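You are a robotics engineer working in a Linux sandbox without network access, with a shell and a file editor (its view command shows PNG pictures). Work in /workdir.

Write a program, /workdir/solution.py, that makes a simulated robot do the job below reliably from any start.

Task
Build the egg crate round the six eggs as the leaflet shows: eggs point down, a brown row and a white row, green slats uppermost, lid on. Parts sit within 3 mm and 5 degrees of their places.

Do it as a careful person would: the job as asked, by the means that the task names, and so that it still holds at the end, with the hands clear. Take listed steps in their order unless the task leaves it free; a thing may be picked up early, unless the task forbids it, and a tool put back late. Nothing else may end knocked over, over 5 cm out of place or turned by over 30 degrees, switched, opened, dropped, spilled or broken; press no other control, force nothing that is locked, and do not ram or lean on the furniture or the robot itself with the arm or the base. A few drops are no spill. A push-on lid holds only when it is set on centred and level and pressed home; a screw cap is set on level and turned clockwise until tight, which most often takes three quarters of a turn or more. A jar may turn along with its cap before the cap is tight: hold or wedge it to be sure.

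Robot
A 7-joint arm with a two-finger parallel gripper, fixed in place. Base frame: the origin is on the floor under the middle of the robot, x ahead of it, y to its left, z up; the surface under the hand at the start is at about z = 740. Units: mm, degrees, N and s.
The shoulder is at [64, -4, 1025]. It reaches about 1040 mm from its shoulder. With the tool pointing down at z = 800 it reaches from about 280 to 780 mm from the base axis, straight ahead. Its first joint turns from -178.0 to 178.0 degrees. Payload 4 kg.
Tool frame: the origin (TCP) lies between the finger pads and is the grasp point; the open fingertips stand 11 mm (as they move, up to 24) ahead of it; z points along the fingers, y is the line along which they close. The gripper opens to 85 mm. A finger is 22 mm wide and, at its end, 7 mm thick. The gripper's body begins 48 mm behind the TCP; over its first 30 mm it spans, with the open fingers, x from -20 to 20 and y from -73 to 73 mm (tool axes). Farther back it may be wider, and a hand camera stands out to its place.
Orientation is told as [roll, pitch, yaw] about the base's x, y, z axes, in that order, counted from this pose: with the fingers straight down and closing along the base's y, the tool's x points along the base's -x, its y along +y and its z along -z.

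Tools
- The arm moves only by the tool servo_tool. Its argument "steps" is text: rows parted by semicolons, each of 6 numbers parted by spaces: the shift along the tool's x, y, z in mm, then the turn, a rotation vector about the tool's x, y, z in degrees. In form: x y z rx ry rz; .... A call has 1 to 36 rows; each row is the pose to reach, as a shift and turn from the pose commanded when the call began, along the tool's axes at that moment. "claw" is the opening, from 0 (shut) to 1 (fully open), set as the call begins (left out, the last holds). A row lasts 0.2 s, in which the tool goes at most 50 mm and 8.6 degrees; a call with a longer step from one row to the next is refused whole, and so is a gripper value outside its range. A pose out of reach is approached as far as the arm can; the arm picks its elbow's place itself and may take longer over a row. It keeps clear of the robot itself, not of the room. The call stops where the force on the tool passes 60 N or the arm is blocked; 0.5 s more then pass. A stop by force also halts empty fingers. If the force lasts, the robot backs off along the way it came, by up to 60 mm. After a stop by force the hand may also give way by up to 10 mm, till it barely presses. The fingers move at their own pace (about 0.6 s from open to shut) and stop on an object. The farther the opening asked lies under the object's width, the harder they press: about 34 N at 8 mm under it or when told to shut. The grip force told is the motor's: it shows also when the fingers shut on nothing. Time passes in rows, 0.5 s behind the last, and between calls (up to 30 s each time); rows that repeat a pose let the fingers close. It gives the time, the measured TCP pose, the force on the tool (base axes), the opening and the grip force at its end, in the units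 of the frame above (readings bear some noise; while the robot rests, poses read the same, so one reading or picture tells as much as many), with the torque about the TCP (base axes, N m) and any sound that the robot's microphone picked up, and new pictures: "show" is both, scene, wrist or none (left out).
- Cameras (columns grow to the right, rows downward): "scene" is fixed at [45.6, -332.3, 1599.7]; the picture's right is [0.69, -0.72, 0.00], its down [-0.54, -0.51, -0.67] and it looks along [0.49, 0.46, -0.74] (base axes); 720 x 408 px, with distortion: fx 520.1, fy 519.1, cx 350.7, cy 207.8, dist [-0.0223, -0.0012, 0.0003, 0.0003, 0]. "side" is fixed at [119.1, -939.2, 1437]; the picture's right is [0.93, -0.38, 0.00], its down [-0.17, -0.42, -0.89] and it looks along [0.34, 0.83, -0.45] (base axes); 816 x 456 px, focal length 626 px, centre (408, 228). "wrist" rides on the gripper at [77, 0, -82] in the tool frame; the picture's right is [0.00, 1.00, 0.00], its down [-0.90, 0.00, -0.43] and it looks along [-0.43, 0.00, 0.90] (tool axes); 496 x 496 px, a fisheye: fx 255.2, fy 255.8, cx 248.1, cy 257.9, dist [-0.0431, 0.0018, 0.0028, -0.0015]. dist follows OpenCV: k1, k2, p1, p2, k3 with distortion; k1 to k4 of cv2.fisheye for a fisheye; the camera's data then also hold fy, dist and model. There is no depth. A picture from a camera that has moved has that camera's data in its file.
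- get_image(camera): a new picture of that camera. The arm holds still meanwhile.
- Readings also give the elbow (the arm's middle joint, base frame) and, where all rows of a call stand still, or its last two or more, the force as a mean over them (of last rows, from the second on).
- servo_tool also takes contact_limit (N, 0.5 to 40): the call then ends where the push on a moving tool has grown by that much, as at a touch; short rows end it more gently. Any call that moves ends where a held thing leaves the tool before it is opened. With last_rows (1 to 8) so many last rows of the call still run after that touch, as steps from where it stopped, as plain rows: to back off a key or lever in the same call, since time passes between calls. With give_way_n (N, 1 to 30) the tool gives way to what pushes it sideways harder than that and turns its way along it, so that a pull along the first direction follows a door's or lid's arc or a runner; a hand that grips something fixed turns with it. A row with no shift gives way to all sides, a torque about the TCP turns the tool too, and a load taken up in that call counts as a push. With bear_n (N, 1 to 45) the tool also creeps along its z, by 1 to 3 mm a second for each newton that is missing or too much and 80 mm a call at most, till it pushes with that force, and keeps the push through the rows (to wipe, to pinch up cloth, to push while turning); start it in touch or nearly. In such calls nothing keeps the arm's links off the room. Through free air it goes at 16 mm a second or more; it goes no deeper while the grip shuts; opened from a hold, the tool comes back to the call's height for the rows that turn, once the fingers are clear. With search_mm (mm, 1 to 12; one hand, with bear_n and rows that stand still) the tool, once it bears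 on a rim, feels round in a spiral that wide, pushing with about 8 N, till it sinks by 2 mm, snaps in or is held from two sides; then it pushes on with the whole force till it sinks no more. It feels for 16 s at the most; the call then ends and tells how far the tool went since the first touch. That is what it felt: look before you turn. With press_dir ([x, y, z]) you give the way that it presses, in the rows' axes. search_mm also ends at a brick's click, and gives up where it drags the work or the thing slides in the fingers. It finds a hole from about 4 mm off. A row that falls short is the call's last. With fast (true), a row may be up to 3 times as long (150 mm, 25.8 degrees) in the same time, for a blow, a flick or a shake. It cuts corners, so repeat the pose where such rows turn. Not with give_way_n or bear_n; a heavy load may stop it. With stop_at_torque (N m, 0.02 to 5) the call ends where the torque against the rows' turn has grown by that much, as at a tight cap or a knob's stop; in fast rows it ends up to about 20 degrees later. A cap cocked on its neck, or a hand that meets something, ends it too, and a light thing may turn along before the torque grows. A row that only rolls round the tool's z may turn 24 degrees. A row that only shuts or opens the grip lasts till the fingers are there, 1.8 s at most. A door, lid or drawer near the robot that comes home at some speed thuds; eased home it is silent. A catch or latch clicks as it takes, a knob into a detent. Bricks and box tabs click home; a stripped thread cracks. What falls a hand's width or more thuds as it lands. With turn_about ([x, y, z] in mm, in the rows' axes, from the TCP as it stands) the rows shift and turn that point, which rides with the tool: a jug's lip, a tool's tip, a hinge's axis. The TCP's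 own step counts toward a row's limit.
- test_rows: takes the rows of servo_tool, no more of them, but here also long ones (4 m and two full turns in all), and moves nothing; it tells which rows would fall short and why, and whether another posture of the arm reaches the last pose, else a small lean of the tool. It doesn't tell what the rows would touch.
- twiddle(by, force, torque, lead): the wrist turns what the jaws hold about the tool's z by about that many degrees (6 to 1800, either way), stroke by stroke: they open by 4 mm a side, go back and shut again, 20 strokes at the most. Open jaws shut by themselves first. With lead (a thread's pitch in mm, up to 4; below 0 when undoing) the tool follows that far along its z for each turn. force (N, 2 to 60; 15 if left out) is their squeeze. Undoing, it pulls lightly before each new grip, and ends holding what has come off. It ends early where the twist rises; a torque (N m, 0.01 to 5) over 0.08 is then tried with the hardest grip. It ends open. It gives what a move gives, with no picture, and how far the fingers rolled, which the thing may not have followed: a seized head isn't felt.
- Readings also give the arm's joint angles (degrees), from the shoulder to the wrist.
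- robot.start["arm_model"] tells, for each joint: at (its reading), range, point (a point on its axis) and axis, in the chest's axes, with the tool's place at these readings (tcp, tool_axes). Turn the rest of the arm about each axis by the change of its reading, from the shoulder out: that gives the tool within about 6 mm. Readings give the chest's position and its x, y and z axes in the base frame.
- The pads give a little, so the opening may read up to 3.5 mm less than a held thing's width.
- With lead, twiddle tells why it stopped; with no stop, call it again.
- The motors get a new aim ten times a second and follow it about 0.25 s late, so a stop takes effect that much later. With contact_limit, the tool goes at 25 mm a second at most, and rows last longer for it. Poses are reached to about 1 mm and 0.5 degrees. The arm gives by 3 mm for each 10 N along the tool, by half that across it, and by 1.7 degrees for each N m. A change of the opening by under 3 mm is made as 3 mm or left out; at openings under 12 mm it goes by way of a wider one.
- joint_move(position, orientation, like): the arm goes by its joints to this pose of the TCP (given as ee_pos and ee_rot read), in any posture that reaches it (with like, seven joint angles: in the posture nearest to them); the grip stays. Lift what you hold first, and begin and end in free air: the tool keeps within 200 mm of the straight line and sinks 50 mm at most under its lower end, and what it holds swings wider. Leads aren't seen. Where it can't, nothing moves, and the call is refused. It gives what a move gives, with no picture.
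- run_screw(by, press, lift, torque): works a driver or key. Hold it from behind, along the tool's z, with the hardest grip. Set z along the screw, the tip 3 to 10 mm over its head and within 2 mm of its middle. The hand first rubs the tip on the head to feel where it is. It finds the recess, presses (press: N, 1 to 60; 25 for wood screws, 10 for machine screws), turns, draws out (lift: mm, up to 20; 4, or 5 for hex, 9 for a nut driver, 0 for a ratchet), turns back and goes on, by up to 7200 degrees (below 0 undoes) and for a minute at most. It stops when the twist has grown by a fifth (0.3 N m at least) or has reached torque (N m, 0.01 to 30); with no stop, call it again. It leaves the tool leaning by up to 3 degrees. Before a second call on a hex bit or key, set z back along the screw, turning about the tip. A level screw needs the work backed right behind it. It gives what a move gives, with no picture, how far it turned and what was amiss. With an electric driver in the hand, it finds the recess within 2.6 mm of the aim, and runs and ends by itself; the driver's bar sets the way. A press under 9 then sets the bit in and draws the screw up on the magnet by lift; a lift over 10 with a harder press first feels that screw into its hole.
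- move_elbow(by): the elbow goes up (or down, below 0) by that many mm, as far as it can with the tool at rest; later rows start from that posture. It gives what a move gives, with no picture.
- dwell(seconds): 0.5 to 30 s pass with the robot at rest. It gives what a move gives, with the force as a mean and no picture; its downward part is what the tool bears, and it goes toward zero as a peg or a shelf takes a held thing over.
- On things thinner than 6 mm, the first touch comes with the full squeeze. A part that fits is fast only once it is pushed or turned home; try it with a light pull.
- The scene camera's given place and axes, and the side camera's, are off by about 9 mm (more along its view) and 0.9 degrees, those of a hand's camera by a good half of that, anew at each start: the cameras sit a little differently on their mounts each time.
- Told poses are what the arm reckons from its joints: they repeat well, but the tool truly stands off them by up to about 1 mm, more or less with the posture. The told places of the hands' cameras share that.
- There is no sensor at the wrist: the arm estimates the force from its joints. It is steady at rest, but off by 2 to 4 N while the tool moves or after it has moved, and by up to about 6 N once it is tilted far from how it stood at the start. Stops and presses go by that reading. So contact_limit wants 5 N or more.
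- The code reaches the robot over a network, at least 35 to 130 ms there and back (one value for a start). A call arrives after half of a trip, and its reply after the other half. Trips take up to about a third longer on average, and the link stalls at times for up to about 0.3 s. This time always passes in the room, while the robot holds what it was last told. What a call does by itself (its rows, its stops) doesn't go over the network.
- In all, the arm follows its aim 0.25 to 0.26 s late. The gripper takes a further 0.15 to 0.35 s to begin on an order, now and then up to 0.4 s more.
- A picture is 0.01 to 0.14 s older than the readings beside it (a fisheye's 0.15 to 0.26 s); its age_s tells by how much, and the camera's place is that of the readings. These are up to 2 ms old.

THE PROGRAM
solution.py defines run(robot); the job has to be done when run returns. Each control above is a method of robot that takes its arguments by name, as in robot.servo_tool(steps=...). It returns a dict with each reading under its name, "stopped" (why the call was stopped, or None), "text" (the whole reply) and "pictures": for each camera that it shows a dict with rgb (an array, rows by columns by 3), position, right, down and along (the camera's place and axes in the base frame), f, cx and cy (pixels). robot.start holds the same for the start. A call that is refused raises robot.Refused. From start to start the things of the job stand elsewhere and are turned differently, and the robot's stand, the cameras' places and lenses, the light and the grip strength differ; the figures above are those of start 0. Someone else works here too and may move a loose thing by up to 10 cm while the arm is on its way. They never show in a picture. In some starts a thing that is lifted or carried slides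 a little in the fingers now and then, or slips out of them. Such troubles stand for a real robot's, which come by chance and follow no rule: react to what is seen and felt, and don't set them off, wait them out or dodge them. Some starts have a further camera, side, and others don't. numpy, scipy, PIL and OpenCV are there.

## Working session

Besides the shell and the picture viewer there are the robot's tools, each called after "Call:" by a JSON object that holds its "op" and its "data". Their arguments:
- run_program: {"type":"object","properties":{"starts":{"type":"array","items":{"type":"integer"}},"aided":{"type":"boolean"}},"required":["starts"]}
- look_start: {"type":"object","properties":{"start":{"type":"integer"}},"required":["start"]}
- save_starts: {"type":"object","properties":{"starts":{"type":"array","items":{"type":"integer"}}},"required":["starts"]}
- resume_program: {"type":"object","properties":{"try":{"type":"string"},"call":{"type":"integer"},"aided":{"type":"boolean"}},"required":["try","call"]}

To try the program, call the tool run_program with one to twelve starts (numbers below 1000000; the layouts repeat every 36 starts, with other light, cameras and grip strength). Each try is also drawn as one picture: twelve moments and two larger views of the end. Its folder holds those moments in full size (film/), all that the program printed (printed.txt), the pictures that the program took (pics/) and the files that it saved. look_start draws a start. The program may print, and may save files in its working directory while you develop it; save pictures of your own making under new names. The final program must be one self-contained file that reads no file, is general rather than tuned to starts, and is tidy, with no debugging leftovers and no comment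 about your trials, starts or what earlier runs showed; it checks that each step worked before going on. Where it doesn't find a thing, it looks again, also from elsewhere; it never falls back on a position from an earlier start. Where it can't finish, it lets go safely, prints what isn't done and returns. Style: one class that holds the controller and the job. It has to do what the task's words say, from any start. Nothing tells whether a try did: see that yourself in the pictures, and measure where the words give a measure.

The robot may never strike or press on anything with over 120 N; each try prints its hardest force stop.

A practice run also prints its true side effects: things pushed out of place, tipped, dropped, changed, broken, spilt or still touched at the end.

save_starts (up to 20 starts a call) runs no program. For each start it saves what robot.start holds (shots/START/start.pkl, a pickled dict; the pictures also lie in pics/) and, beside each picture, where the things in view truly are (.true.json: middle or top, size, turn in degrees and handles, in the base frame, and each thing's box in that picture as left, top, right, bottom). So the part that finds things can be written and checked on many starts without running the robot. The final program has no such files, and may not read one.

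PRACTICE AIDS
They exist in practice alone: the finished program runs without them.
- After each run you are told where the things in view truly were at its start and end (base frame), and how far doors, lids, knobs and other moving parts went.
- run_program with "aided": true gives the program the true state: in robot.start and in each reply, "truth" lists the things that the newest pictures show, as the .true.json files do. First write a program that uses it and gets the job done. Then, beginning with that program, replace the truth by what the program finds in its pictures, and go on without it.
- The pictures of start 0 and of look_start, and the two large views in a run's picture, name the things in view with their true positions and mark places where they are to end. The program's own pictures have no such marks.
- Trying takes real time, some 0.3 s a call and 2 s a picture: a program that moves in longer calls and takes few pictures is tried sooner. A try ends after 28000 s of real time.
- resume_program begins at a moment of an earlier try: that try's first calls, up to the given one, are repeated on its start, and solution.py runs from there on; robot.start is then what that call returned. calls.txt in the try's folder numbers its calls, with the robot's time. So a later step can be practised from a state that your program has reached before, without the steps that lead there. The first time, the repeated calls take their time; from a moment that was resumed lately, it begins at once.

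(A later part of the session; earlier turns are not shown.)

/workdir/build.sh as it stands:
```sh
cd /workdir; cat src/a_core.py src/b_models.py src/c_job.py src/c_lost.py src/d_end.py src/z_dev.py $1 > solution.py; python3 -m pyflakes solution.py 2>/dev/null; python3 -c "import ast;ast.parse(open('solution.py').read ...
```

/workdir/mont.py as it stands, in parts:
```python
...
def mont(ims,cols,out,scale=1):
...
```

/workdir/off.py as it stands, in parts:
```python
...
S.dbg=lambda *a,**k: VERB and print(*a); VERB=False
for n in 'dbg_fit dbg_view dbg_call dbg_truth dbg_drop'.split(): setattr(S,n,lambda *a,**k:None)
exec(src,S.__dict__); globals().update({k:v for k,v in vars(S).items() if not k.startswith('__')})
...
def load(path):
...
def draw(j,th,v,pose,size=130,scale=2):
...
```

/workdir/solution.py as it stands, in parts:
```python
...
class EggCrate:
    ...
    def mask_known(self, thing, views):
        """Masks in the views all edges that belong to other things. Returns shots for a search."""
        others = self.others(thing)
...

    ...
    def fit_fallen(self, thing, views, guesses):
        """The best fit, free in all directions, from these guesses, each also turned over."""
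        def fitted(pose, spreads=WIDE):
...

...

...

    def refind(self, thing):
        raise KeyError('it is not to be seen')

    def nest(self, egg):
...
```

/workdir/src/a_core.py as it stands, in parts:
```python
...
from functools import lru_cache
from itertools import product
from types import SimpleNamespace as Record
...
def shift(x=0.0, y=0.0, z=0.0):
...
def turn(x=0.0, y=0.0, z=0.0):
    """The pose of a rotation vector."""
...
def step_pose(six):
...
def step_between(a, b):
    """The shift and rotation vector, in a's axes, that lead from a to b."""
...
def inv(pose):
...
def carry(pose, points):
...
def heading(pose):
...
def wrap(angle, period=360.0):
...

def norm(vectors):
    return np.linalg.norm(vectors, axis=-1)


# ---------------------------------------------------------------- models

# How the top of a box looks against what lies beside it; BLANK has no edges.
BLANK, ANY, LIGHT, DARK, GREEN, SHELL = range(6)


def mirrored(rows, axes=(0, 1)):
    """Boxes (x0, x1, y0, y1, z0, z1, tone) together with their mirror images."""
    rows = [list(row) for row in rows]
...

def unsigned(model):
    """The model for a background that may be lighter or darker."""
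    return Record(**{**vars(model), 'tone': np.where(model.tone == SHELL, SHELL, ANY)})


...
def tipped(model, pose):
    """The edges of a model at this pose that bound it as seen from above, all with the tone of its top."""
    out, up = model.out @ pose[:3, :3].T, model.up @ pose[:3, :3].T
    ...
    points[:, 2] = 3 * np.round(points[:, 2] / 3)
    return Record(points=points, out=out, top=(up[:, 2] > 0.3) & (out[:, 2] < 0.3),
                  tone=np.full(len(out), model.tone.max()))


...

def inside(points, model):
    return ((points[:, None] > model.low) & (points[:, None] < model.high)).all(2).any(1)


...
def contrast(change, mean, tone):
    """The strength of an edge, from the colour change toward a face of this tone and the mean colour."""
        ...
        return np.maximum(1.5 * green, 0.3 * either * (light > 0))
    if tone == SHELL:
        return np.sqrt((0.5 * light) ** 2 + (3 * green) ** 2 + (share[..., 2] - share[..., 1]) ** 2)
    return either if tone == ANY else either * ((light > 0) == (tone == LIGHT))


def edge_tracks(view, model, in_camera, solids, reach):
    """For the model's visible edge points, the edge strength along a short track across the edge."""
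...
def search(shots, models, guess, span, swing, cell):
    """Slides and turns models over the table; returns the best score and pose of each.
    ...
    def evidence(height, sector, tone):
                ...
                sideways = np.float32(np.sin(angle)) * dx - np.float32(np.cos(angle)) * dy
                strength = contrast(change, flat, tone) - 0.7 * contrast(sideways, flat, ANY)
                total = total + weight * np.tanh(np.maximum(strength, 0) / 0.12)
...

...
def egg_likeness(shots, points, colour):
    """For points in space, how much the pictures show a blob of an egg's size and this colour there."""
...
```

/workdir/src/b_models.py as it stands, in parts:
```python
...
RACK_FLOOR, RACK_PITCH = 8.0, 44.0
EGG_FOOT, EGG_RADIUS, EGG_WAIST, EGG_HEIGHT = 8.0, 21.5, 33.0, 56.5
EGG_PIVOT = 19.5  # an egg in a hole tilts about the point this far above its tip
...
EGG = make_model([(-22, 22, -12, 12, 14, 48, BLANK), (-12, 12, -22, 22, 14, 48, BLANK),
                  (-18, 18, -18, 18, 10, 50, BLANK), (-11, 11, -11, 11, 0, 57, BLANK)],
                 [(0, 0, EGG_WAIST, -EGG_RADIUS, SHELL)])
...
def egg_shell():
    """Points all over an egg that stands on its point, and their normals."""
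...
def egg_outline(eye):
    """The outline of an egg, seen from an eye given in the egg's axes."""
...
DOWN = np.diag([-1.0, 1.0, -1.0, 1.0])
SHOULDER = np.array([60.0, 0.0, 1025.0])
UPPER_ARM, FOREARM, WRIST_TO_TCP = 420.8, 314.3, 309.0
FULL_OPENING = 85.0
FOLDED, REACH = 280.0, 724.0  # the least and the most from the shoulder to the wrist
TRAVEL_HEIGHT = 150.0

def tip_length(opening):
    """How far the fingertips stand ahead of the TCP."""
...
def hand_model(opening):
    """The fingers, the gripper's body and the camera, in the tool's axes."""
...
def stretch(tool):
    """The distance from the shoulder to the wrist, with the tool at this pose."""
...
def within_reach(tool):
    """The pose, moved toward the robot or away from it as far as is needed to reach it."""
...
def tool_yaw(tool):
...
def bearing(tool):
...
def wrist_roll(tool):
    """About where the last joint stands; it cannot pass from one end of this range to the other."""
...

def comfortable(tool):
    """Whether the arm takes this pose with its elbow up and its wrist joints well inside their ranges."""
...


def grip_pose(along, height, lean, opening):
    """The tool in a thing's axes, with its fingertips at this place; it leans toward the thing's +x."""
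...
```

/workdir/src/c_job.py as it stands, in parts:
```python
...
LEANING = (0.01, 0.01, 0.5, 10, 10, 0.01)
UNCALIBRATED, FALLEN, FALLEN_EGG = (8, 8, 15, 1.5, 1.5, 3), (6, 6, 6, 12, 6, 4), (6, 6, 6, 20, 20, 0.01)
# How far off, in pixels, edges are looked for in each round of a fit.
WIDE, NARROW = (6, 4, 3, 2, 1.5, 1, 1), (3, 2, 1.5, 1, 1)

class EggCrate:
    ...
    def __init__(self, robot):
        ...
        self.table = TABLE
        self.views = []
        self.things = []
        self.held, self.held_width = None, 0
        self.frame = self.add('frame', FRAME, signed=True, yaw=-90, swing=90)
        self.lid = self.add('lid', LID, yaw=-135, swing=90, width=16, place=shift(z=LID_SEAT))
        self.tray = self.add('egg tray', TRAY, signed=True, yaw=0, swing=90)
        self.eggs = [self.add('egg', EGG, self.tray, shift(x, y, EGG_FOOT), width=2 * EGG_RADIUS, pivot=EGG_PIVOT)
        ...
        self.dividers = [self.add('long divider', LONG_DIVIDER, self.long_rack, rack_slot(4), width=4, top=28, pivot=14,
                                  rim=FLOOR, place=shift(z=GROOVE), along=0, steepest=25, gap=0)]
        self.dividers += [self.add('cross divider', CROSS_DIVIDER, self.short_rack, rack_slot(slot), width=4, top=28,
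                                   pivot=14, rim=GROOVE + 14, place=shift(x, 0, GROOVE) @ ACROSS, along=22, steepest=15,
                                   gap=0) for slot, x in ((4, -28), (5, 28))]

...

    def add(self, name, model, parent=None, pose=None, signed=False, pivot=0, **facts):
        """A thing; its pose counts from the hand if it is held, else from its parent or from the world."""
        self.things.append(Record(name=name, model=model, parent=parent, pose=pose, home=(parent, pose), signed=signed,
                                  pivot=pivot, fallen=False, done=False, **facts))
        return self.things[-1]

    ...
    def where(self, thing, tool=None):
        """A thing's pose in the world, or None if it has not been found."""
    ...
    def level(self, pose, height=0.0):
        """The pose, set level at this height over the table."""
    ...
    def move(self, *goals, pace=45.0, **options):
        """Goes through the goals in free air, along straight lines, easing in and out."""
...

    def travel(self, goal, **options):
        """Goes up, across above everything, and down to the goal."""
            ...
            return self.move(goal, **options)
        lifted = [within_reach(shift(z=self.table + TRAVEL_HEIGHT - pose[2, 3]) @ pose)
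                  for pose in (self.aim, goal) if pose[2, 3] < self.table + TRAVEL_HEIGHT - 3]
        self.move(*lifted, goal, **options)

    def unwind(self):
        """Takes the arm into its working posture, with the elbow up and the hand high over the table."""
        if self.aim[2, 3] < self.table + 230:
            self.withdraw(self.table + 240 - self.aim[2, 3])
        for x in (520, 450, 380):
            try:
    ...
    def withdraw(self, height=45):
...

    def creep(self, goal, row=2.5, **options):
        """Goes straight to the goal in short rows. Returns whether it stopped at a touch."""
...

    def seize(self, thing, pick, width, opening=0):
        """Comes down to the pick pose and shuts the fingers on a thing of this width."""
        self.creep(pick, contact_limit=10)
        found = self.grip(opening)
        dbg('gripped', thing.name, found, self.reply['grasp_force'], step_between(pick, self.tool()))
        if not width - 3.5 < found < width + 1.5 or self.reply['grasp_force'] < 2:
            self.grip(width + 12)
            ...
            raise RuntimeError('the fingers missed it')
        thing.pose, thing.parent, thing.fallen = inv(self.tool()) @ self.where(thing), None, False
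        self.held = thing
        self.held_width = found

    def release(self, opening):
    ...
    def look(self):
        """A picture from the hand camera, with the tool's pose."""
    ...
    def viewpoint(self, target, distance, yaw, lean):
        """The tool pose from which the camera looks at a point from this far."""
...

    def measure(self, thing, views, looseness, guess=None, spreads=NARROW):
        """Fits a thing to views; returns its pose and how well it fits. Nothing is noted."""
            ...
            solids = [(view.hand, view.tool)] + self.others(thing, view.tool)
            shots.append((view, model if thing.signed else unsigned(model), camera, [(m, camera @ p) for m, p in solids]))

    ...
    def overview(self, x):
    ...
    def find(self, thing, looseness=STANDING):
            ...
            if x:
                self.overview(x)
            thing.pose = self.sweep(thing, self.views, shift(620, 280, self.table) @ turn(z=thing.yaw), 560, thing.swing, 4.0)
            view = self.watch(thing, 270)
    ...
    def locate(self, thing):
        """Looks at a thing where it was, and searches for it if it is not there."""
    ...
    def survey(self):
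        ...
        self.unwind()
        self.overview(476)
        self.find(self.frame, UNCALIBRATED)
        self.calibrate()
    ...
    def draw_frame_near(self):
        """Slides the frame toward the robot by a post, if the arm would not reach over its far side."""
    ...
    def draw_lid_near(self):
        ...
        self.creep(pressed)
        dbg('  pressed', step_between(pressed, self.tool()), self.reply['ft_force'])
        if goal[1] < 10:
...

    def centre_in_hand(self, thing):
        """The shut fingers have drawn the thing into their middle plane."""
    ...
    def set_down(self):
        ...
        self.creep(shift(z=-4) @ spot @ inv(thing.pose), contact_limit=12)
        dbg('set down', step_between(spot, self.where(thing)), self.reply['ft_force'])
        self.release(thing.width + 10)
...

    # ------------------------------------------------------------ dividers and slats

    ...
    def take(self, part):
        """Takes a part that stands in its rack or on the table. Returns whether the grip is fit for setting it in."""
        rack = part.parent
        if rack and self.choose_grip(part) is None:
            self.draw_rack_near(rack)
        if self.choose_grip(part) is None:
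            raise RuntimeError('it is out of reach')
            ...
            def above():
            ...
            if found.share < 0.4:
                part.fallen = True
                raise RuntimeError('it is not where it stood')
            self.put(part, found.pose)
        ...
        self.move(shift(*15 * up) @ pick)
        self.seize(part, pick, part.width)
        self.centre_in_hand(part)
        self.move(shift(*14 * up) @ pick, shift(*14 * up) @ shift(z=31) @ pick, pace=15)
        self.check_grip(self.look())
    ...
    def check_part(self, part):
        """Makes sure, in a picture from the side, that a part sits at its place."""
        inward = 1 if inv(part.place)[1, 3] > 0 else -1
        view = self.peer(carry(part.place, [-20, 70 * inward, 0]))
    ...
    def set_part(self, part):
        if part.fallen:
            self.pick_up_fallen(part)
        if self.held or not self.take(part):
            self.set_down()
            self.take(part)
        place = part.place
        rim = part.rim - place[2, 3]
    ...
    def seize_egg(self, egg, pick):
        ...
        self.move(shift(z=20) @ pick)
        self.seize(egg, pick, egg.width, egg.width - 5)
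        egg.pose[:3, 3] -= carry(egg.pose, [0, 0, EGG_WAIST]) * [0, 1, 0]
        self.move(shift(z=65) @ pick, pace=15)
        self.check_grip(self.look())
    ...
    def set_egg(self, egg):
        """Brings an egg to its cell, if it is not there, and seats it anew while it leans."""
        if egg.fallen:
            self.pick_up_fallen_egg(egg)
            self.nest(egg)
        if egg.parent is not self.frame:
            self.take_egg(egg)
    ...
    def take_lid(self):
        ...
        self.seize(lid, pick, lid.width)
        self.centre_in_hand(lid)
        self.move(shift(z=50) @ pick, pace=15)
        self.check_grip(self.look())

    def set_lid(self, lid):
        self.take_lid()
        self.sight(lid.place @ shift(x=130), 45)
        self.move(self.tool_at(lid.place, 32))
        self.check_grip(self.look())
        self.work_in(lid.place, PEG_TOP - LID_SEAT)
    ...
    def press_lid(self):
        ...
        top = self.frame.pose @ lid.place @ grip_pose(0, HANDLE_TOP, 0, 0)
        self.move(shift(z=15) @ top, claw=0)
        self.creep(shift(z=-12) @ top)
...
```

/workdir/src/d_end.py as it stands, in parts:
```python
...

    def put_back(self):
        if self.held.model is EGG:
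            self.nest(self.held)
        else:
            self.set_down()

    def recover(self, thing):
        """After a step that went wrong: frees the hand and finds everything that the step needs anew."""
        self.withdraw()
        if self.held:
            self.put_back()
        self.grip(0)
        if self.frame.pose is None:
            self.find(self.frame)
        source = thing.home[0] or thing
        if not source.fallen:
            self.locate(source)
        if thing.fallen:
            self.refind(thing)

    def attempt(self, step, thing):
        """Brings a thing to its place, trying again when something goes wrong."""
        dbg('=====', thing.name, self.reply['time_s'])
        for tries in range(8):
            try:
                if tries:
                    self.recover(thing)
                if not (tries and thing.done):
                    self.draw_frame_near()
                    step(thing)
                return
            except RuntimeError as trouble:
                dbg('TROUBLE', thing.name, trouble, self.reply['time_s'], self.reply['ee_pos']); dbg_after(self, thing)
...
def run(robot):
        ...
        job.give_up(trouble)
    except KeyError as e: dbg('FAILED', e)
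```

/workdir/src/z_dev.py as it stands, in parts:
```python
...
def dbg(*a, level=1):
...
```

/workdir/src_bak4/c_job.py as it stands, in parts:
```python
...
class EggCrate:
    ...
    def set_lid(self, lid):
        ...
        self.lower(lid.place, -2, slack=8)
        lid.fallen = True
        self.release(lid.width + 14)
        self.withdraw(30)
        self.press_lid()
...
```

```bash
cd /workdir && cat > src/c_lost.py <<'E'

    # ------------------------------------------------------------ finding what has fallen

    def views_round(self, spot):
        """Three pictures of a spot. The hand stays over the table and in front of the leaflet."""
        over = shift(min(spot[0], 740), np.clip(spot[1], -170, 740), self.table)
        yaw = bearing(over)
        leans = sorted(range(0, 60, 5), key=lambda lean: abs(lean - 20 - (spot[0] - over[0, 3]) / 10))
        views = []
        for offset in (-95, -110, 250), (-5, 0, 250), (-95, 110, 250):
            poses = [self.viewpoint(carry(over @ turn(z=yaw), offset), 0, yaw - 180, lean) for lean in leans]
            self.travel(within_reach(min(poses, key=lambda pose: norm((within_reach(pose) - pose)[:3, 3]))))
            views.append(self.look())
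        return views

    def mask_known(self, thing, views):
        """Masks in the views all edges that belong to other things."""
        others = self.others(thing)
        for view in views:
            camera = inv(view.tool @ self.mount)
            solids = [(model, camera @ pose) for model, pose in others]
            tracks = [edge_tracks(view, egg_outline(inv(pose)[:3, 3]) if model is EGG else model, pose,
                                  [solid for solid in solids if solid[1] is not pose], 1) for model, pose in solids]
            for pixel in np.concatenate([track.pixels for track in tracks]):
                cv2.circle(view.mask, np.rint(pixel).astype(int).tolist(), 2, 0, -1)
        return views

    def guesses(self, thing, views, spot, span):
        """Poses round a spot, likeliest first, at which the views show something like the thing."""
        shots = [(view, view.tool @ self.mount, [(view.hand, view.tool)]) for view in views]
        if thing.model is EGG:
            line = np.linspace(-span, span, 101)
            points = np.array([(spot[0] + x, spot[1] + y, self.table + z) for x in line for y in line for z in (22, 38, 56)])
            likeness = egg_likeness(shots, points, thing.colour)
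            for other in self.eggs:
                likeness[(other is not thing) & (norm(points - carry(self.where(other), [0, 0, EGG_WAIST])) < 36)] = 0
            dbg('  blob', points[likeness.argmax()], likeness.max())
            return [shift(*point) @ shift(z=-EGG_MIDDLE) for point in apart(points[np.argsort(-likeness)], 45, 4)]
        rolls = (0, 8, -8) if thing is self.lid else (0, 50, -50, 90)
        attitudes = [shift(z=z) @ turn(y=pitch) @ turn(x=roll) @ shift(z=-thing.pivot)
                     for z, pitch, roll in product(range(0, 100, 6), (0, 7, -7, 15, -15, 23, -23), rolls)
                     if span < 200 or (pitch == 0 and roll in (0, 90) and z < 40)]
        attitudes = [pose for pose in attitudes if carry(pose, thing.model.points)[:, 2].min() > -4]
        found = search(shots, [tipped(thing.model, pose) for pose in attitudes], shift(*spot[:2], self.table), span, 90, 3)
        dbg('  sweep', sorted([round(float(f.score), 2) for f in found])[::-1][:20:3])
        return [found[i].pose @ attitudes[i] for i in np.argsort([-f.score for f in found])[:12]]

    def fit_fallen(self, thing, views, guesses):
        """The best fit, free in all directions, from these guesses, each also turned over."""
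        def best(poses, count, spreads=WIDE, looseness=FALLEN_EGG if thing.model is EGG else FALLEN):
            fits = [self.measure(thing, views, looseness, pose, spreads, FAINT) for pose in poses]
            return sorted(fits, key=lambda found: -found.share * min(found.count, 100))[:count]

        if thing.model is EGG:
            turns = [turn(z=yaw) @ turn(y=tilt) for tilt in (45, 100) for yaw in range(0, 360, 60)] + [turn(), turn(y=180)]
        else:
            turns = [turn(x=roll) for roll in ((0,) if thing is self.lid else (0, 25, -25))]
        fits = best(guesses, 2)
        fits = best([turned(thing, found.pose, rotation) for found in fits for rotation in turns], 4)
        for count in (2, 1):
            fits = best([found.pose for found in fits], count, NARROW)
        found = fits[0]
        if thing.model is EGG or thing is self.lid:
            return found
        middle = carry(found.pose, [0, 0, thing.pivot])
        if abs(found.pose[2, 1]) > 0.96 and abs(found.pose[2, 0]) < 0.05 and middle[2] < self.table + 7:
            flat = self.level(shift(*middle) @ turn(z=heading(found.pose)), thing.width / 2) @ turn(x=90)
            found = best([flat @ shift(z=-thing.pivot)], 1, NARROW, FLAT)[0]
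        ways_up = [found.pose, turned(thing, found.pose, turn(x=180))]
        dbg('  ways up', [(round(float(f.share), 3), f.pose[:3, 2]) for f in best(ways_up, 2, (1,), FIXED)])
        return best(ways_up if thing.notched else [max(ways_up, key=lambda pose: pose[2, 2])], 1, (1,), FIXED)[0]

    def search_round(self, thing, spot, likely):
        """Looks for a thing round a spot, trying the likely poses first. Returns its pose, or None."""
        views = self.mask_known(thing, self.views_round(spot))
        dbg_drop(self, thing, views)
        found = self.fit_fallen(thing, views, likely)
        if found.share < 0.65 or found.count < 60:
            found = self.fit_fallen(thing, views, [found.pose] + self.guesses(thing, views, spot, 120))
        if found.share > 0.35 and norm(found.pose[:2, 3] - spot[:2]) > 80:
            found = self.fit_fallen(thing, self.mask_known(thing, self.views_round(found.pose[:3, 3])), [found.pose])
        dbg_found(self, thing, found, views)
        return found.pose if found.share > 0.48 and found.count > 40 else None

    def search_everywhere(self, thing):
        for x in (476, 580, 390):
            guesses = self.guesses(thing, self.mask_known(thing, self.overview(x)), (620, 280), 560)
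            for spot in apart(np.array(guesses)[:, :3, 3], 100, 3):
                pose = self.search_round(thing, spot, [min(guesses, key=lambda guess: norm(guess[:3, 3] - spot))])
                if pose is not None:
                    return pose
        raise RuntimeError('it is not to be seen')

    def refind(self, thing):
        """Finds a thing that may have fallen. It no longer counts as fallen if it stands as it should somewhere."""
        last = self.where(thing)
        stands = [(parent, pose) for parent, pose in ((self.frame, thing.place), thing.home) if parent]
        pose = self.search_round(thing, last[:3, 3], [last] + [parent.pose @ pose for parent, pose in stands])
        pose = self.search_everywhere(thing) if pose is None else pose
        thing.parent, thing.pose = None, pose
        for parent, place in stands:
            if matches(thing, pose, parent.pose @ place):
                thing.parent, thing.pose, thing.fallen = parent, place, False
        if thing.fallen and thing.model is not EGG and matches(thing, pose, self.level(pose)):
            thing.pose = self.level(pose) @ turn(z=180 * (heading(pose) > 0))
            thing.fallen = thing is not self.lid and not self.easy_to_take(thing, thing.pose)
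        dbg('FOUND at', thing.parent and thing.parent.name, thing.fallen)

    # ------------------------------------------------------------ setting right what has fallen

    def in_the_way(self, tool, opening, solids):
        """Whether the open hand would meet the table or a solid on its way to this pose."""
        hand = hand_model(round(opening))
        near = tool @ shift(z=-APPROACH)
        poses = [tool, tool @ shift(z=-APPROACH / 2)] + [shift(z=z) @ near for z in (0, 20, 45)]
        solids = [solid for solid in solids if norm(solid[1][:2, 3] - tool[:2, 3]) < 380]
        return (carry(tool, corners(hand))[:, 2].min() < self.table - 1.5
                or any(meet(hand, model, inv(pose) @ place) for pose in poses for model, place in solids))

    def easy_to_take(self, part, pose):
        pick = pose @ grip_pose(part.along, part.top - 11, 15, part.width)
        return strain(pick) < 1 and not self.in_the_way(pick, 18, self.others(part))

    def rests(self, thing):
        """Where a thing can be set down: poses upright, on end and lying. Eggs go to their nests."""
        yaws = [turn(z=yaw) for yaw in range(0, 360, 30)]
        if thing.model is EGG:
            upright = [self.tray.pose @ thing.home[1] @ yaw for yaw in yaws]
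            return upright, [], [turned(thing, pose, turn(y=tilt)) for pose in upright for tilt in (90, -90)]
        taken = np.concatenate([carry(pose, model.points) for model, pose in self.others(thing)])
        spots = [shift(x, y, self.table) for x in (360, 400, 440) for y in range(-100, 560, 80)]
        room = [norm((taken - spot[:3, 3])[:, :2]).min() for spot in spots]
        spots = [spot for spot, r in zip(spots, room) if r > min(130, max(room) - 10)][-8:]
        upright = [spot @ yaw for spot in spots for yaw in yaws]

        def tipped_over(height, *rotations):
            return [shift(z=height) @ pose @ r @ shift(z=-thing.pivot) for pose in upright for r in rotations]

        return ([pose for pose in upright if abs(wrap(heading(pose) + 90, 180)) < 35],
                tipped_over(thing.model.high[:, 0].max(), turn(y=90), turn(y=-90)), tipped_over(9, turn(x=90), turn(x=-90)))

    def ways(self, thing, pose, goals):
        """Grips and goals, easiest first, for bringing a thing from a pose to one of the goals."""
        others = self.others(thing)
        grips = egg_grips(pose) if thing.model is EGG else part_grips(thing)
        grips = [(strain(pose @ grip.tool), grip) for grip in grips]
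        ways = [(max(first, strain(goal @ grip.tool)), grip, goal) for first, grip in grips if first < 1 for goal in goals]
        for _, grip, goal in sorted((way for way in ways if way[0] < 1), key=lambda way: way[0] + way[1].drawback):
            if grip.free is None:
                grip.free = not self.in_the_way(pose @ grip.tool, grip.opening, others + [(thing.model, pose)])
            if grip.free and not self.in_the_way(goal @ grip.tool, grip.opening, others):
                yield grip, goal

    def plan(self, thing):
        """The next grip and goal on the way to standing a thing upright.

        A part that lies flat can be gripped by its edges only. It is stood on end,
        where its faces are free; that needs a grip that is known to be square.
        """
        pose = thing.pose
        upright, on_end, lying = self.rests(thing)
        square = abs(pose[2, 1]) > 0.9999

        @lru_cache(None)
        def leads_on(goal):
            return next(self.ways(thing, np.array(goal), upright), None)

        ways = chain(self.ways(thing, pose, upright),
                     (way for way in self.ways(thing, pose, lying if thing.model is EGG else on_end)
                      if (square or not way[0].by_edges) and leads_on(tuple(map(tuple, way[1])))),
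                     self.ways(thing, pose, lying))
        for way in ways:
            return way
        raise RuntimeError('it cannot be gripped where it lies')

    def put_down(self, goal, opening):
        """Stands the held thing at the goal, eases off, lets go and backs away."""
        put = goal @ inv(self.held.pose)
        self.travel(shift(z=15) @ put, HIGH)
        self.creep(shift(z=-2.5) @ put, contact_limit=12)
        dbg('set down', step_between(put, self.tool()), self.reply['ft_force'])
        self.move(shift(z=(self.tool() - put)[2, 3]) @ put)
        dbg('eased', step_between(put, self.tool()), self.reply['ft_force'])
        self.held.fallen = True
        self.release(opening)
        self.move(within_reach(self.aim @ shift(z=-APPROACH)), pace=15)

    def set_right(self, thing):
        """Grips a fallen part or egg anew until it stands upright, on the table or in its nest."""
        for _ in range(6):
            if thing.model is EGG:
                thing.pose = tilted_about_y(thing.pose)
            grip, goal = self.plan(thing)
            dbg_plan(self, thing, grip, goal)
            self.travel(thing.pose @ grip.tool @ shift(z=-APPROACH), HIGH, claw=grip.opening / FULL_OPENING)
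            found = self.measure(thing, [self.look()], AS_FOUND, tone=FAINT)
            if found.share < 0.3 and found.count > 15:
                raise RuntimeError('it is not where it lay')
            thing.pose = found.pose
            self.move(thing.pose @ grip.tool @ shift(z=-APPROACH / 2))
            self.seize(thing, thing.pose @ grip.tool, grip.width, 3)
            self.withdraw(30)
            self.put_down(goal, grip.opening)
            if thing.model is EGG or abs(goal[2, 0]) < 0.5:
                self.rise()
                self.grip(0)
                self.refind(thing)
            if not thing.fallen:
                return
        raise RuntimeError('it does not stay upright')
E
python3 - <<'E'
from sub import sub
sub('src/a_core.py',[
("from itertools import product","from itertools import chain, product"),
("""# How the top of a box looks against what lies beside it; BLANK has no edges.
BLANK, ANY, LIGHT, DARK, GREEN, SHELL = range(6)""","""# How the top of a box looks against what lies beside it. BLANK has no edges;
# SHELL differs in hue above all, FAINT in hue or in brightness.
BLANK, ANY, LIGHT, DARK, GREEN, SHELL, FAINT = range(7)"""),
('''def unsigned(model):
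    """The model for a background that may be lighter or darker."""
    return Record(**{**vars(model), 'tone': np.where(model.tone == SHELL, SHELL, ANY)})''',
'''def toned(model, tone):
    """The model with this tone on all edges but those of eggs."""
    return Record(**{**vars(model), 'tone': np.where(model.tone == SHELL, SHELL, tone)})'''),
("as seen from above, all with the tone of its top.","as seen from above."),
("""    return Record(points=points, out=out, top=(up[:, 2] > 0.3) & (out[:, 2] < 0.3),
                  tone=np.full(len(out), model.tone.max()))""",
"""    tone = GREEN if model.tone.min() > ANY and GREEN in model.tone else FAINT
    return Record(points=points, out=out, top=(up[:, 2] > 0.3) & (out[:, 2] < 0.3), tone=np.full(len(out), tone))""".replace("    tone = GREEN if model.tone.min() > ANY and GREEN in model.tone else FAINT\n","").replace("np.full(len(out), tone)","np.full(len(out), FAINT)")),
('''def inside(points, model):
    return ((points[:, None] > model.low) & (points[:, None] < model.high)).all(2).any(1)
''','''def corners(model):
    return np.concatenate([np.where(upper, model.high, model.low) for upper in product((False, True), repeat=3)])


def meet(first, second, pose):
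    """Whether two models run into each other, with the second at this pose in the first."""
    for model, other, placed in (first, second, pose), (second, first, inv(pose)):
        points = carry(placed, np.r_[other.points, corners(other)])
        points = points[((points > model.low.min(0)) & (points < model.high.max(0))).all(1)][:, None]
        if ((points > model.low) & (points < model.high)).all(2).any():
            return True
    return False
'''),
('''    if tone == SHELL:
        return np.sqrt((0.5 * light) ** 2 + (3 * green) ** 2 + (share[..., 2] - share[..., 1]) ** 2)
''','''    if tone in (SHELL, FAINT):
        hue = np.sqrt((0.5 * light) ** 2 + (3 * green) ** 2 + (share[..., 2] - share[..., 1]) ** 2)
        return hue if tone == SHELL else np.maximum(hue, either)
'''),
("0.7 * contrast(sideways, flat, ANY)","0.7 * contrast(sideways, flat, FAINT if tone == FAINT else ANY)"),
('''def norm(vectors):
    return np.linalg.norm(vectors, axis=-1)
''','''def norm(vectors):
    return np.linalg.norm(vectors, axis=-1)


def apart(points, distance, count):
    """The first few of the points that lie this far from each other."""
    chosen = []
    while len(points) and len(chosen) < count:
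        chosen.append(points[0])
        points = points[norm(points - points[0]) > distance]
    return chosen
'''),
])
s=open('src/b_models.py').read()
a=s.index('def comfortable'); b=s.index('def grip_pose')
s=s[:a]+'''def strain(tool):
    """How near the arm comes to a limit with the tool at this pose and the elbow up; 1 is at the limit."""
    length = stretch(tool)
    if tool[2, 2] > -0.45 or not FOLDED < length < REACH:
        return np.inf
    slope = np.arccos((carry(tool, [0, 0, -WRIST_TO_TCP]) - SHOULDER)[2] / length)
    slope += np.arccos((length ** 2 + FOREARM ** 2 - UPPER_ARM ** 2) / (2 * length * FOREARM))
    wrist = inv(turn(z=bearing(tool)) @ turn(y=np.degrees(slope))) @ tool @ turn(z=180)
    twist, bend, roll = Rotation.from_matrix(wrist[:3, :3]).as_euler('ZYZ', degrees=True)
    return max(abs(length - 510) / 210, abs(twist) / 100, abs(bend - 59) / 49, abs(roll) / 160,
               abs(wrist_roll(tool)) / 140, abs(roll - wrist_roll(tool)) / 120, (1 + tool[2, 2]) / 0.55)


'''+s[b:]+'''

# ---------------------------------------------------------------- fallen things


def turned(thing, pose, rotation):
    """The pose of a thing, turned about its middle."""
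    middle = shift(z=EGG_MIDDLE if thing.model is EGG else thing.pivot)
    return pose @ middle @ rotation @ inv(middle)


def tilted_about_y(pose):
    """The same pose of an egg, with its y axis level."""
    x, y, z = pose[:3, 2]
    return shift(*pose[:3, 3]) @ turn(z=np.degrees(np.arctan2(y, x))) @ turn(y=np.degrees(np.arctan2(np.hypot(x, y), z)))


def matches(thing, pose, goal):
    """Whether a thing at this pose stands as at the goal, either way round."""
    half, height = (0, EGG_WAIST) if thing.model is EGG else (thing.model.high[:, 0].max(), thing.pivot)
    ends = np.array([(-half, 0, height), (half, 0, height)])
    off = min(norm(carry(pose, ends) - carry(goal, order)).max() for order in (ends, ends[::-1]))
    return off < 3.5 and pose[2, 2] > 0.95


def part_grips(part):
    """All grips on a slat or divider, by its faces or by its edges, in its own axes."""
    grips = []
    places = [along for along in (-42, -12, 12, 42) if abs(along) < part.model.high[:, 0].max() - 27]
    for side, facing, lean, along in product(range(0, 360, 90), (0, 180), range(-45, 46, 15), places):
        by_edges = side % 180 > 0
        width = 2 * (part.top - part.pivot) if by_edges else part.width
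        depths = (9, 5, part.width / 2) if by_edges else (6, 0, -5)
        corner = 11 * np.sign(lean) * np.cos(np.radians(lean)), 11 * np.sin(np.radians(abs(lean)))
        for (shallow, depth), (tight, room) in product(enumerate(depths), enumerate((18, 9))):
            tool = (shift(along, 0, part.pivot) @ turn(x=side) @ turn(z=facing)
                    @ grip_pose(-corner[0], corner[1] - depth, lean, width))
            grips.append(Record(tool=tool, width=width, opening=width + room, by_edges=by_edges, free=None,
                                drawback=0.15 * shallow + 0.3 * tight + abs(along) / 150))
    return grips


def egg_grips(pose):
    """All grips with level fingers on an egg at this pose, in its own axes. Those square to its axis are best."""
    grips = []
    shell = egg_shell()[0]
    for yaw, lean in product(range(0, 360, 15), range(-60, 61, 10)):
        axes = inv(pose) @ turn(z=heading(pose @ turn(z=90)) + yaw) @ DOWN @ turn(y=lean)
        axes[:3, 3] = 0
        across = shell @ axes[:3, 1]
        middle, width = (shell[across.argmax()] + shell[across.argmin()]) / 2, np.ptp(across)
        for (shallow, depth), (tight, room) in product(enumerate((10, 4)), enumerate((16, 8))):
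            tool = shift(*middle) @ axes @ shift(z=depth - tip_length(width))
            grips.append(Record(tool=tool, width=width, opening=width + room, by_edges=False, free=None,
                                drawback=0.15 * shallow + 0.3 * tight + (width - 2 * EGG_RADIUS) / 10))
    return grips
'''
open('src/b_models.py','w').write(s)
sub('src/b_models.py',[("TRAVEL_HEIGHT = 150.0","TRAVEL_HEIGHT, HIGH = 150.0, 220.0  # at the second, a part on end is clear of everything\nAPPROACH = 25.0"),
("EGG_FOOT, EGG_RADIUS, EGG_WAIST, EGG_HEIGHT = 8.0, 21.5, 33.0, 56.5","EGG_FOOT, EGG_RADIUS, EGG_MIDDLE, EGG_WAIST, EGG_HEIGHT = 8.0, 21.5, 28.0, 33.0, 56.5")])
s=open('src/c_job.py').read()
a=s.index('    def centre_in_hand'); b=s.index('    # ------------------------------------------------------------ dividers and slats')
s=s[:a]+'''    def put_back(self):
        """Stands the held thing on a free spot of the table, or in its nest."""
        thing = self.held
        goal = min(self.rests(thing)[0], key=lambda goal: strain(goal @ inv(thing.pose)))
        self.put_down(goal, thing.width + 10)
        thing.pose, thing.fallen = self.level(thing.pose), False
        if thing.model is EGG:
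            thing.parent, thing.pose = thing.home

'''+s[b:]
open('src/c_job.py','w').write(s)
sub('src/c_job.py',[
("(6, 6, 6, 20, 20, 0.01)\n","(6, 6, 6, 20, 20, 0.01)\nFLAT, AS_FOUND, FIXED = (3, 0.01, 3, 0.01, 3, 0.01), (0.7, 0.7, 0.7, 0.03, 0.03, 0.03), (0.01,) * 6\n"),
("def add(self, name, model, parent=None, pose=None, signed=False, pivot=0, **facts):","def add(self, name, model, parent=None, pose=None, signed=False, pivot=0, notched=False, **facts):"),
("pivot=pivot, fallen=False,","pivot=pivot, notched=notched, fallen=False,"),
("along=0, steepest=25, gap=0)]","along=0, steepest=25, gap=0, notched=True)]"),
("gap=0) for slot, x in","gap=0, notched=True) for slot, x in"),
('''    def travel(self, goal, **options):''','''    def travel(self, goal, height=TRAVEL_HEIGHT, **options):'''),
('''        lifted = [within_reach(shift(z=self.table + TRAVEL_HEIGHT - pose[2, 3]) @ pose)
                  for pose in (self.aim, goal) if pose[2, 3] < self.table + TRAVEL_HEIGHT - 3]''',
'''        lifted = [within_reach(shift(z=self.table + height - pose[2, 3]) @ pose)
                  for pose in (self.aim, goal) if pose[2, 3] < self.table + height - 3]'''),
('''        if self.aim[2, 3] < self.table + 230:
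            self.withdraw(self.table + 240 - self.aim[2, 3])
        for x''','''        self.rise()
        for x'''),
('''    def creep(self''','''    def rise(self):
        self.withdraw(max(self.table + HIGH - self.aim[2, 3], 0))

    def creep(self'''),
('''    def seize(self, thing, pick, width, opening=0):
        """Comes down to the pick pose and shuts the fingers on a thing of this width."""
        self.creep(pick, contact_limit=10)
        found = self.grip(opening)''','''    def seize(self, thing, pick, width, slack=1.5):
        """Comes down to the pick pose and shuts the fingers on a thing of this width, gently on an egg."""
        self.creep(pick, contact_limit=10)
        found = self.grip(width - 5 if thing.model is EGG else 0)'''),
("found < width + 1.5 or","found < width + slack or"),
('''        thing.pose, thing.parent, thing.fallen = inv(self.tool()) @ self.where(thing), None, False
        self.held = thing
        self.held_width = found
''','''        # The fingers have drawn the thing into their middle plane.
        miss = step_between(pick, self.tool()) * [1, 0, 1, 0, 1, 0]
        thing.pose, thing.parent, thing.fallen = inv(pick @ step_pose(miss)) @ self.where(thing), None, False
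        self.held, self.held_width = thing, found
'''),
("guess=None, spreads=NARROW):","guess=None, spreads=NARROW, tone=ANY):"),
("else unsigned(model)","else toned(model, tone)"),
('''        self.views = []
        for y in ys:
            self.travel(within_reach(shift(x, y, self.table + 257) @ turn(z=-180) @ DOWN @ turn(y=20)))
            self.views.append(self.look())
''','''        views = []
        for y in ys:
            self.travel(within_reach(shift(x, y, self.table + 257) @ turn(z=-180) @ DOWN @ turn(y=20)))
            views.append(self.look())
        return views
'''),
("                self.overview(x)\n","                self.views = self.overview(x)\n"),
("        self.overview(476)\n","        self.views = self.overview(476)\n"),
("        self.seize(part, pick, part.width)\n        self.centre_in_hand(part)\n","        self.seize(part, pick, part.width)\n"),
("        self.centre_in_hand(lid)\n",""),
('''        self.seize(egg, pick, egg.width, egg.width - 5)
        egg.pose[:3, 3] -= carry(egg.pose, [0, 0, EGG_WAIST]) * [0, 1, 0]
''','''        self.seize(egg, pick, egg.width)
'''),
('''        if part.fallen:
            self.pick_up_fallen(part)
        if self.held or not self.take(part):
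            self.set_down()
            self.take(part)
''','''        if part.parent is self.frame:
            return self.check_part(part)
        if not self.take(part):
            self.put_back()
            self.take(part)
'''),
('''        if egg.fallen:
            self.pick_up_fallen_egg(egg)
            self.nest(egg)
''',''),
('''        inward = 1 if''','''        part.fallen = True
        inward = 1 if'''),
('''        rack = part.parent
''','''        rack = part.parent
        if not rack and heading(part.pose) > 0:
            part.pose = part.pose @ turn(z=180)
'''),
('''    def set_lid(self, lid):
        self.take_lid()
''','''    def set_lid(self, lid):
        if lid.parent is self.frame:
            return self.press_lid()
        self.take_lid()
'''),
('''        self.move(shift(z=15) @ top, claw=0)''','''        lid.fallen = True
        self.travel(shift(z=30) @ top, claw=0)
        self.move(shift(z=15) @ top)'''),
])
s=open('src/d_end.py').read()
a=s.index('    def put_back'); b=s.index('    def attempt')
s=s[:a]+'''    def recover(self, thing):
        """After a step that went wrong: frees the hand, finds what the step needs and stands it upright."""
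        self.rise()
        if self.held:
            self.put_back()
            self.rise()
        self.grip(0)
        self.unwind()
        if thing is not self.lid or self.frame.pose is None:
            self.locate(self.frame)
        source = thing.home[0] or thing
        if not source.fallen:
            self.locate(source)
        if thing.fallen:
            self.refind(thing)
        if thing.fallen and thing is not self.lid:
            self.set_right(thing)
            self.unwind()

'''+s[b:]
open('src/d_end.py','w').write(s)
sub('src/d_end.py',[('''                if not (tries and thing.done):
                    self.draw_frame_near()
                    step(thing)
                return
''','''                if thing.parent is not self.frame:
                    self.draw_frame_near()
                return step(thing)
'''),("    except KeyError as e: dbg('FAILED', e)\n","")])
open('src/z_dev.py','a').write('''def dbg_found(job, thing, found, views):
    c = carry(found.pose, [0, 0, 28.2 if thing.model is EGG else 16 if thing is job.lid else thing.pivot])
    tr = [t for v in views for t in v.truth or [] if thing.name.split()[-1] in t['name'] and 'frame' not in t['name']]
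    t = min(tr, key=lambda t: norm(c - t['centre'])) if tr else dict(centre=c * 0, tilt=None)
    dbg('FOUND', thing.name, 'drop%d' % len(_drops), '%.2f/%d' % (found.share, found.count), c.round(), 'tilt %.0f pitch %.0f' % (np.degrees(np.arccos(np.clip(found.pose[2, 2], -1, 1))), np.degrees(np.arcsin(np.clip(found.pose[2, 0], -1, 1)))), '| err', (c - t['centre']).round(1), 'tilt', t['tilt'], 't', job.reply['time_s'])
def dbg_plan(job, thing, grip, goal):
    a, b = thing.pose @ grip.tool, goal @ grip.tool
    d = lambda p: '(yaw %.0f tilt %.0f cam %.1f strain %.2f)' % (tool_yaw(p), np.degrees(np.arccos(-p[2, 2])), p[2, 0], strain(p))
    dbg('PLAN', 'edges' if grip.by_edges else 'faces', 'w %.0f/%.0f' % (grip.width, grip.opening), d(a), '->', d(b), goal[:3, 3].round(), 'up', goal[2, :3].round(1), 't', job.reply['time_s'])
''')
E
sh build.sh; sed -i 's/dbg_fit dbg_view dbg_call dbg_truth dbg_drop/dbg_fit dbg_view dbg_call dbg_truth dbg_drop dbg_found dbg_plan/; s/^        if .rack. in t.name/        t.notched="divider" in t.name\n&/' off.py
cat > e2.py <<'E'
from off import *
from multiprocessing import Pool
def job(path):
    j,th,views,tr=load(path); t0=time.time()
    spot=j.where(th)[:3,3]
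    j.mask_known(th,views); t1=time.time()
    g=j.guesses(th,views,spot,120); t2=time.time()
    f=j.fit_fallen(th,views,g); t3=time.time()
    c=carry(f.pose,[0,0,28.2 if th.model is EGG else th.pivot])
    key=th.name.split()[-1]
    t=min([t for t in tr if key in t['name'] and 'frame' not in t['name']] or [dict(centre=[0,0,0],tilt=0,yaw=0)],key=lambda t:norm(c-t['centre']))
    out=''
    if th is not j.lid:
        th.parent=None; th.pose=tilted_about_y(f.pose) if th.model is EGG else f.pose
        try:
            grip,goal=j.plan(th); a,b=th.pose@grip.tool,goal@grip.tool
            d = lambda p: '(y%.0f t%.0f s%.2f)' % (tool_yaw(p), np.degrees(np.arccos(-p[2, 2])), strain(p))
            out=' '.join(map(str,('edges' if grip.by_edges else 'faces','%.0f/%.0f d%.2f'%(grip.width,grip.opening,grip.drawback),d(a),d(b),goal[:2,3].round(),goal[2,:3].round())))
        except RuntimeError as e: out=str(e)
    print(path[9:-4],th.name,'%.2f/%d'%(f.share,f.count),c.round(),'tilt %.0f'%np.degrees(np.arccos(f.pose[2,2])),'p%.0f'%np.degrees(np.arcsin(f.pose[2,0])),'| err',c-t['centre'],t['tilt'],'T %.0f %.0f %.0f'%(t2-t1,t3-t2,time.time()-t3),out,flush=True)
    return draw(j,th,views[1],f.pose,100,1 if len(sys.argv)>2 else 2)
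if __name__=='__main__':
    P=sorted(sum([glob.glob('runs/'+a) for a in sys.argv[1:]],[]))
    with Pool(2) as p: ims=p.map(job,P,1)
    mont(ims,8,'v/m.png')
E
timeout 560 python3 e2.py '015*/drop*' '017*52/drop*'
```

```text
start11/drop1 cross divider 0.65/187 [716.  46. 760.] tilt 18 p-17 | err [-0.5  0.8 -2.1] 0 T 6 2 0 it cannot be gripped where it lies
start11/drop0 long plain slat 0.98/65 [590. 465. 763.] tilt 3 p-0 | err [1.9 0.1 0. ] 6 T 8 2 0 faces 6/24 d0.08 (y-85 t3 s0.88) (y-120 t0 s0.46) [360. 380.] [0. 0. 1.]
start11/drop2 white egg 0.93/139 [ 541. -169.  777.] tilt 15 p14 | err [68.3 28.   0.5] 0 T 0 1 0 faces 43/59 d0.01 (y149 t0 s0.31) (y-173 t15 s0.34) [ 543. -170.] [0. 0. 1.]
start11/drop3 short plain slat 0.81/629 [569.  53. 763.] tilt 75 p2 | err [ 0.9 -0.7  0. ] 90 T 6 2 1 it cannot be gripped where it lies
start11/drop4 long green slat 0.78/784 [700. 472. 760.] tilt 71 p-0 | err [0.2 0.5 1.6] 122 T 8 3 0 it cannot be gripped where it lies
start11/drop5 long divider 0.79/901 [701. 471. 762.] tilt 118 p-0 | err [ 1.7  0.2 -1. ] 122 T 9 3 1 it cannot be gripped where it lies
start15/drop0 long plain slat 0.64/806 [484. 482. 756.] tilt 6 p-1 | err [-1.7 14.3  0.7] 0 T 8 2 0 faces 6/24 d0.08 (y-86 t6 s0.80) (y-120 t0 s0.55) [360. 300.] [0. 0. 1.]
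start15/drop2 white egg 0.87/119 [ 800. -145.  777.] tilt 22 p-20 | err [ 18.7 -74.    1.2] 0 T 0 1 0 faces 43/59 d0.02 (y-171 t10 s0.94) (y177 t32 s0.74) [ 797. -148.] [0. 0. 1.]
start15/drop1 cross divider 0.58/231 [704.  64. 766.] tilt 10 p-8 | err [-1.   5.   3.9] 0 T 6 2 0 it cannot be gripped where it lies
start15/drop3 short plain slat 0.71/631 [500.  45. 742.] tilt 90 p0 | err [ 1.7 -0.  -0.6] 90 T 6 2 1 it cannot be gripped where it lies
start9/drop0 long plain slat 0.78/562 [542. 512. 769.] tilt 22 p4 | err [-0.4 -0.2  0.4] 23 T 8 2 0 faces 6/24 d0.38 (y-93 t29 s0.96) (y-120 t15 s0.61) [360. 540.] [0. 0. 1.]
start9/drop1 cross divider 0.43/321 [634.  46. 773.] tilt 86 p-12 | err [-72.5  -8.9   4.1] 7 T 7 2 0 it cannot be gripped where it lies
start9/drop2 brown egg 0.53/93 [675.   2. 754.] tilt 45 p-44 | err [ 33.9  75.1 -21.2] 8 T 0 1 0 faces 44/60 d0.06 (y147 t0 s0.56) (y-101 t45 s0.81) [641. -72.] [0. 0. 1.]
start9/drop3 short plain slat 0.80/652 [566.  52. 762.] tilt 81 p-1 | err [ 1.2  0.4 -0.7] 90 T 6 2 1 edges 22/31 d0.53 (y-94 t32 s0.77) (y180 t30 s0.24) [360.  -5.] [0. 1. 0.]
start52/drop1 long divider 0.72/938 [374. 300. 741.] tilt 90 p0 | err [ 0.6 -0.6 -0.5] 90 T 9 3 1 edges 28/46 d0.38 (y-90 t30 s0.48) (y180 t30 s0.33) [400. 234.] [0. 1. 0.]
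```

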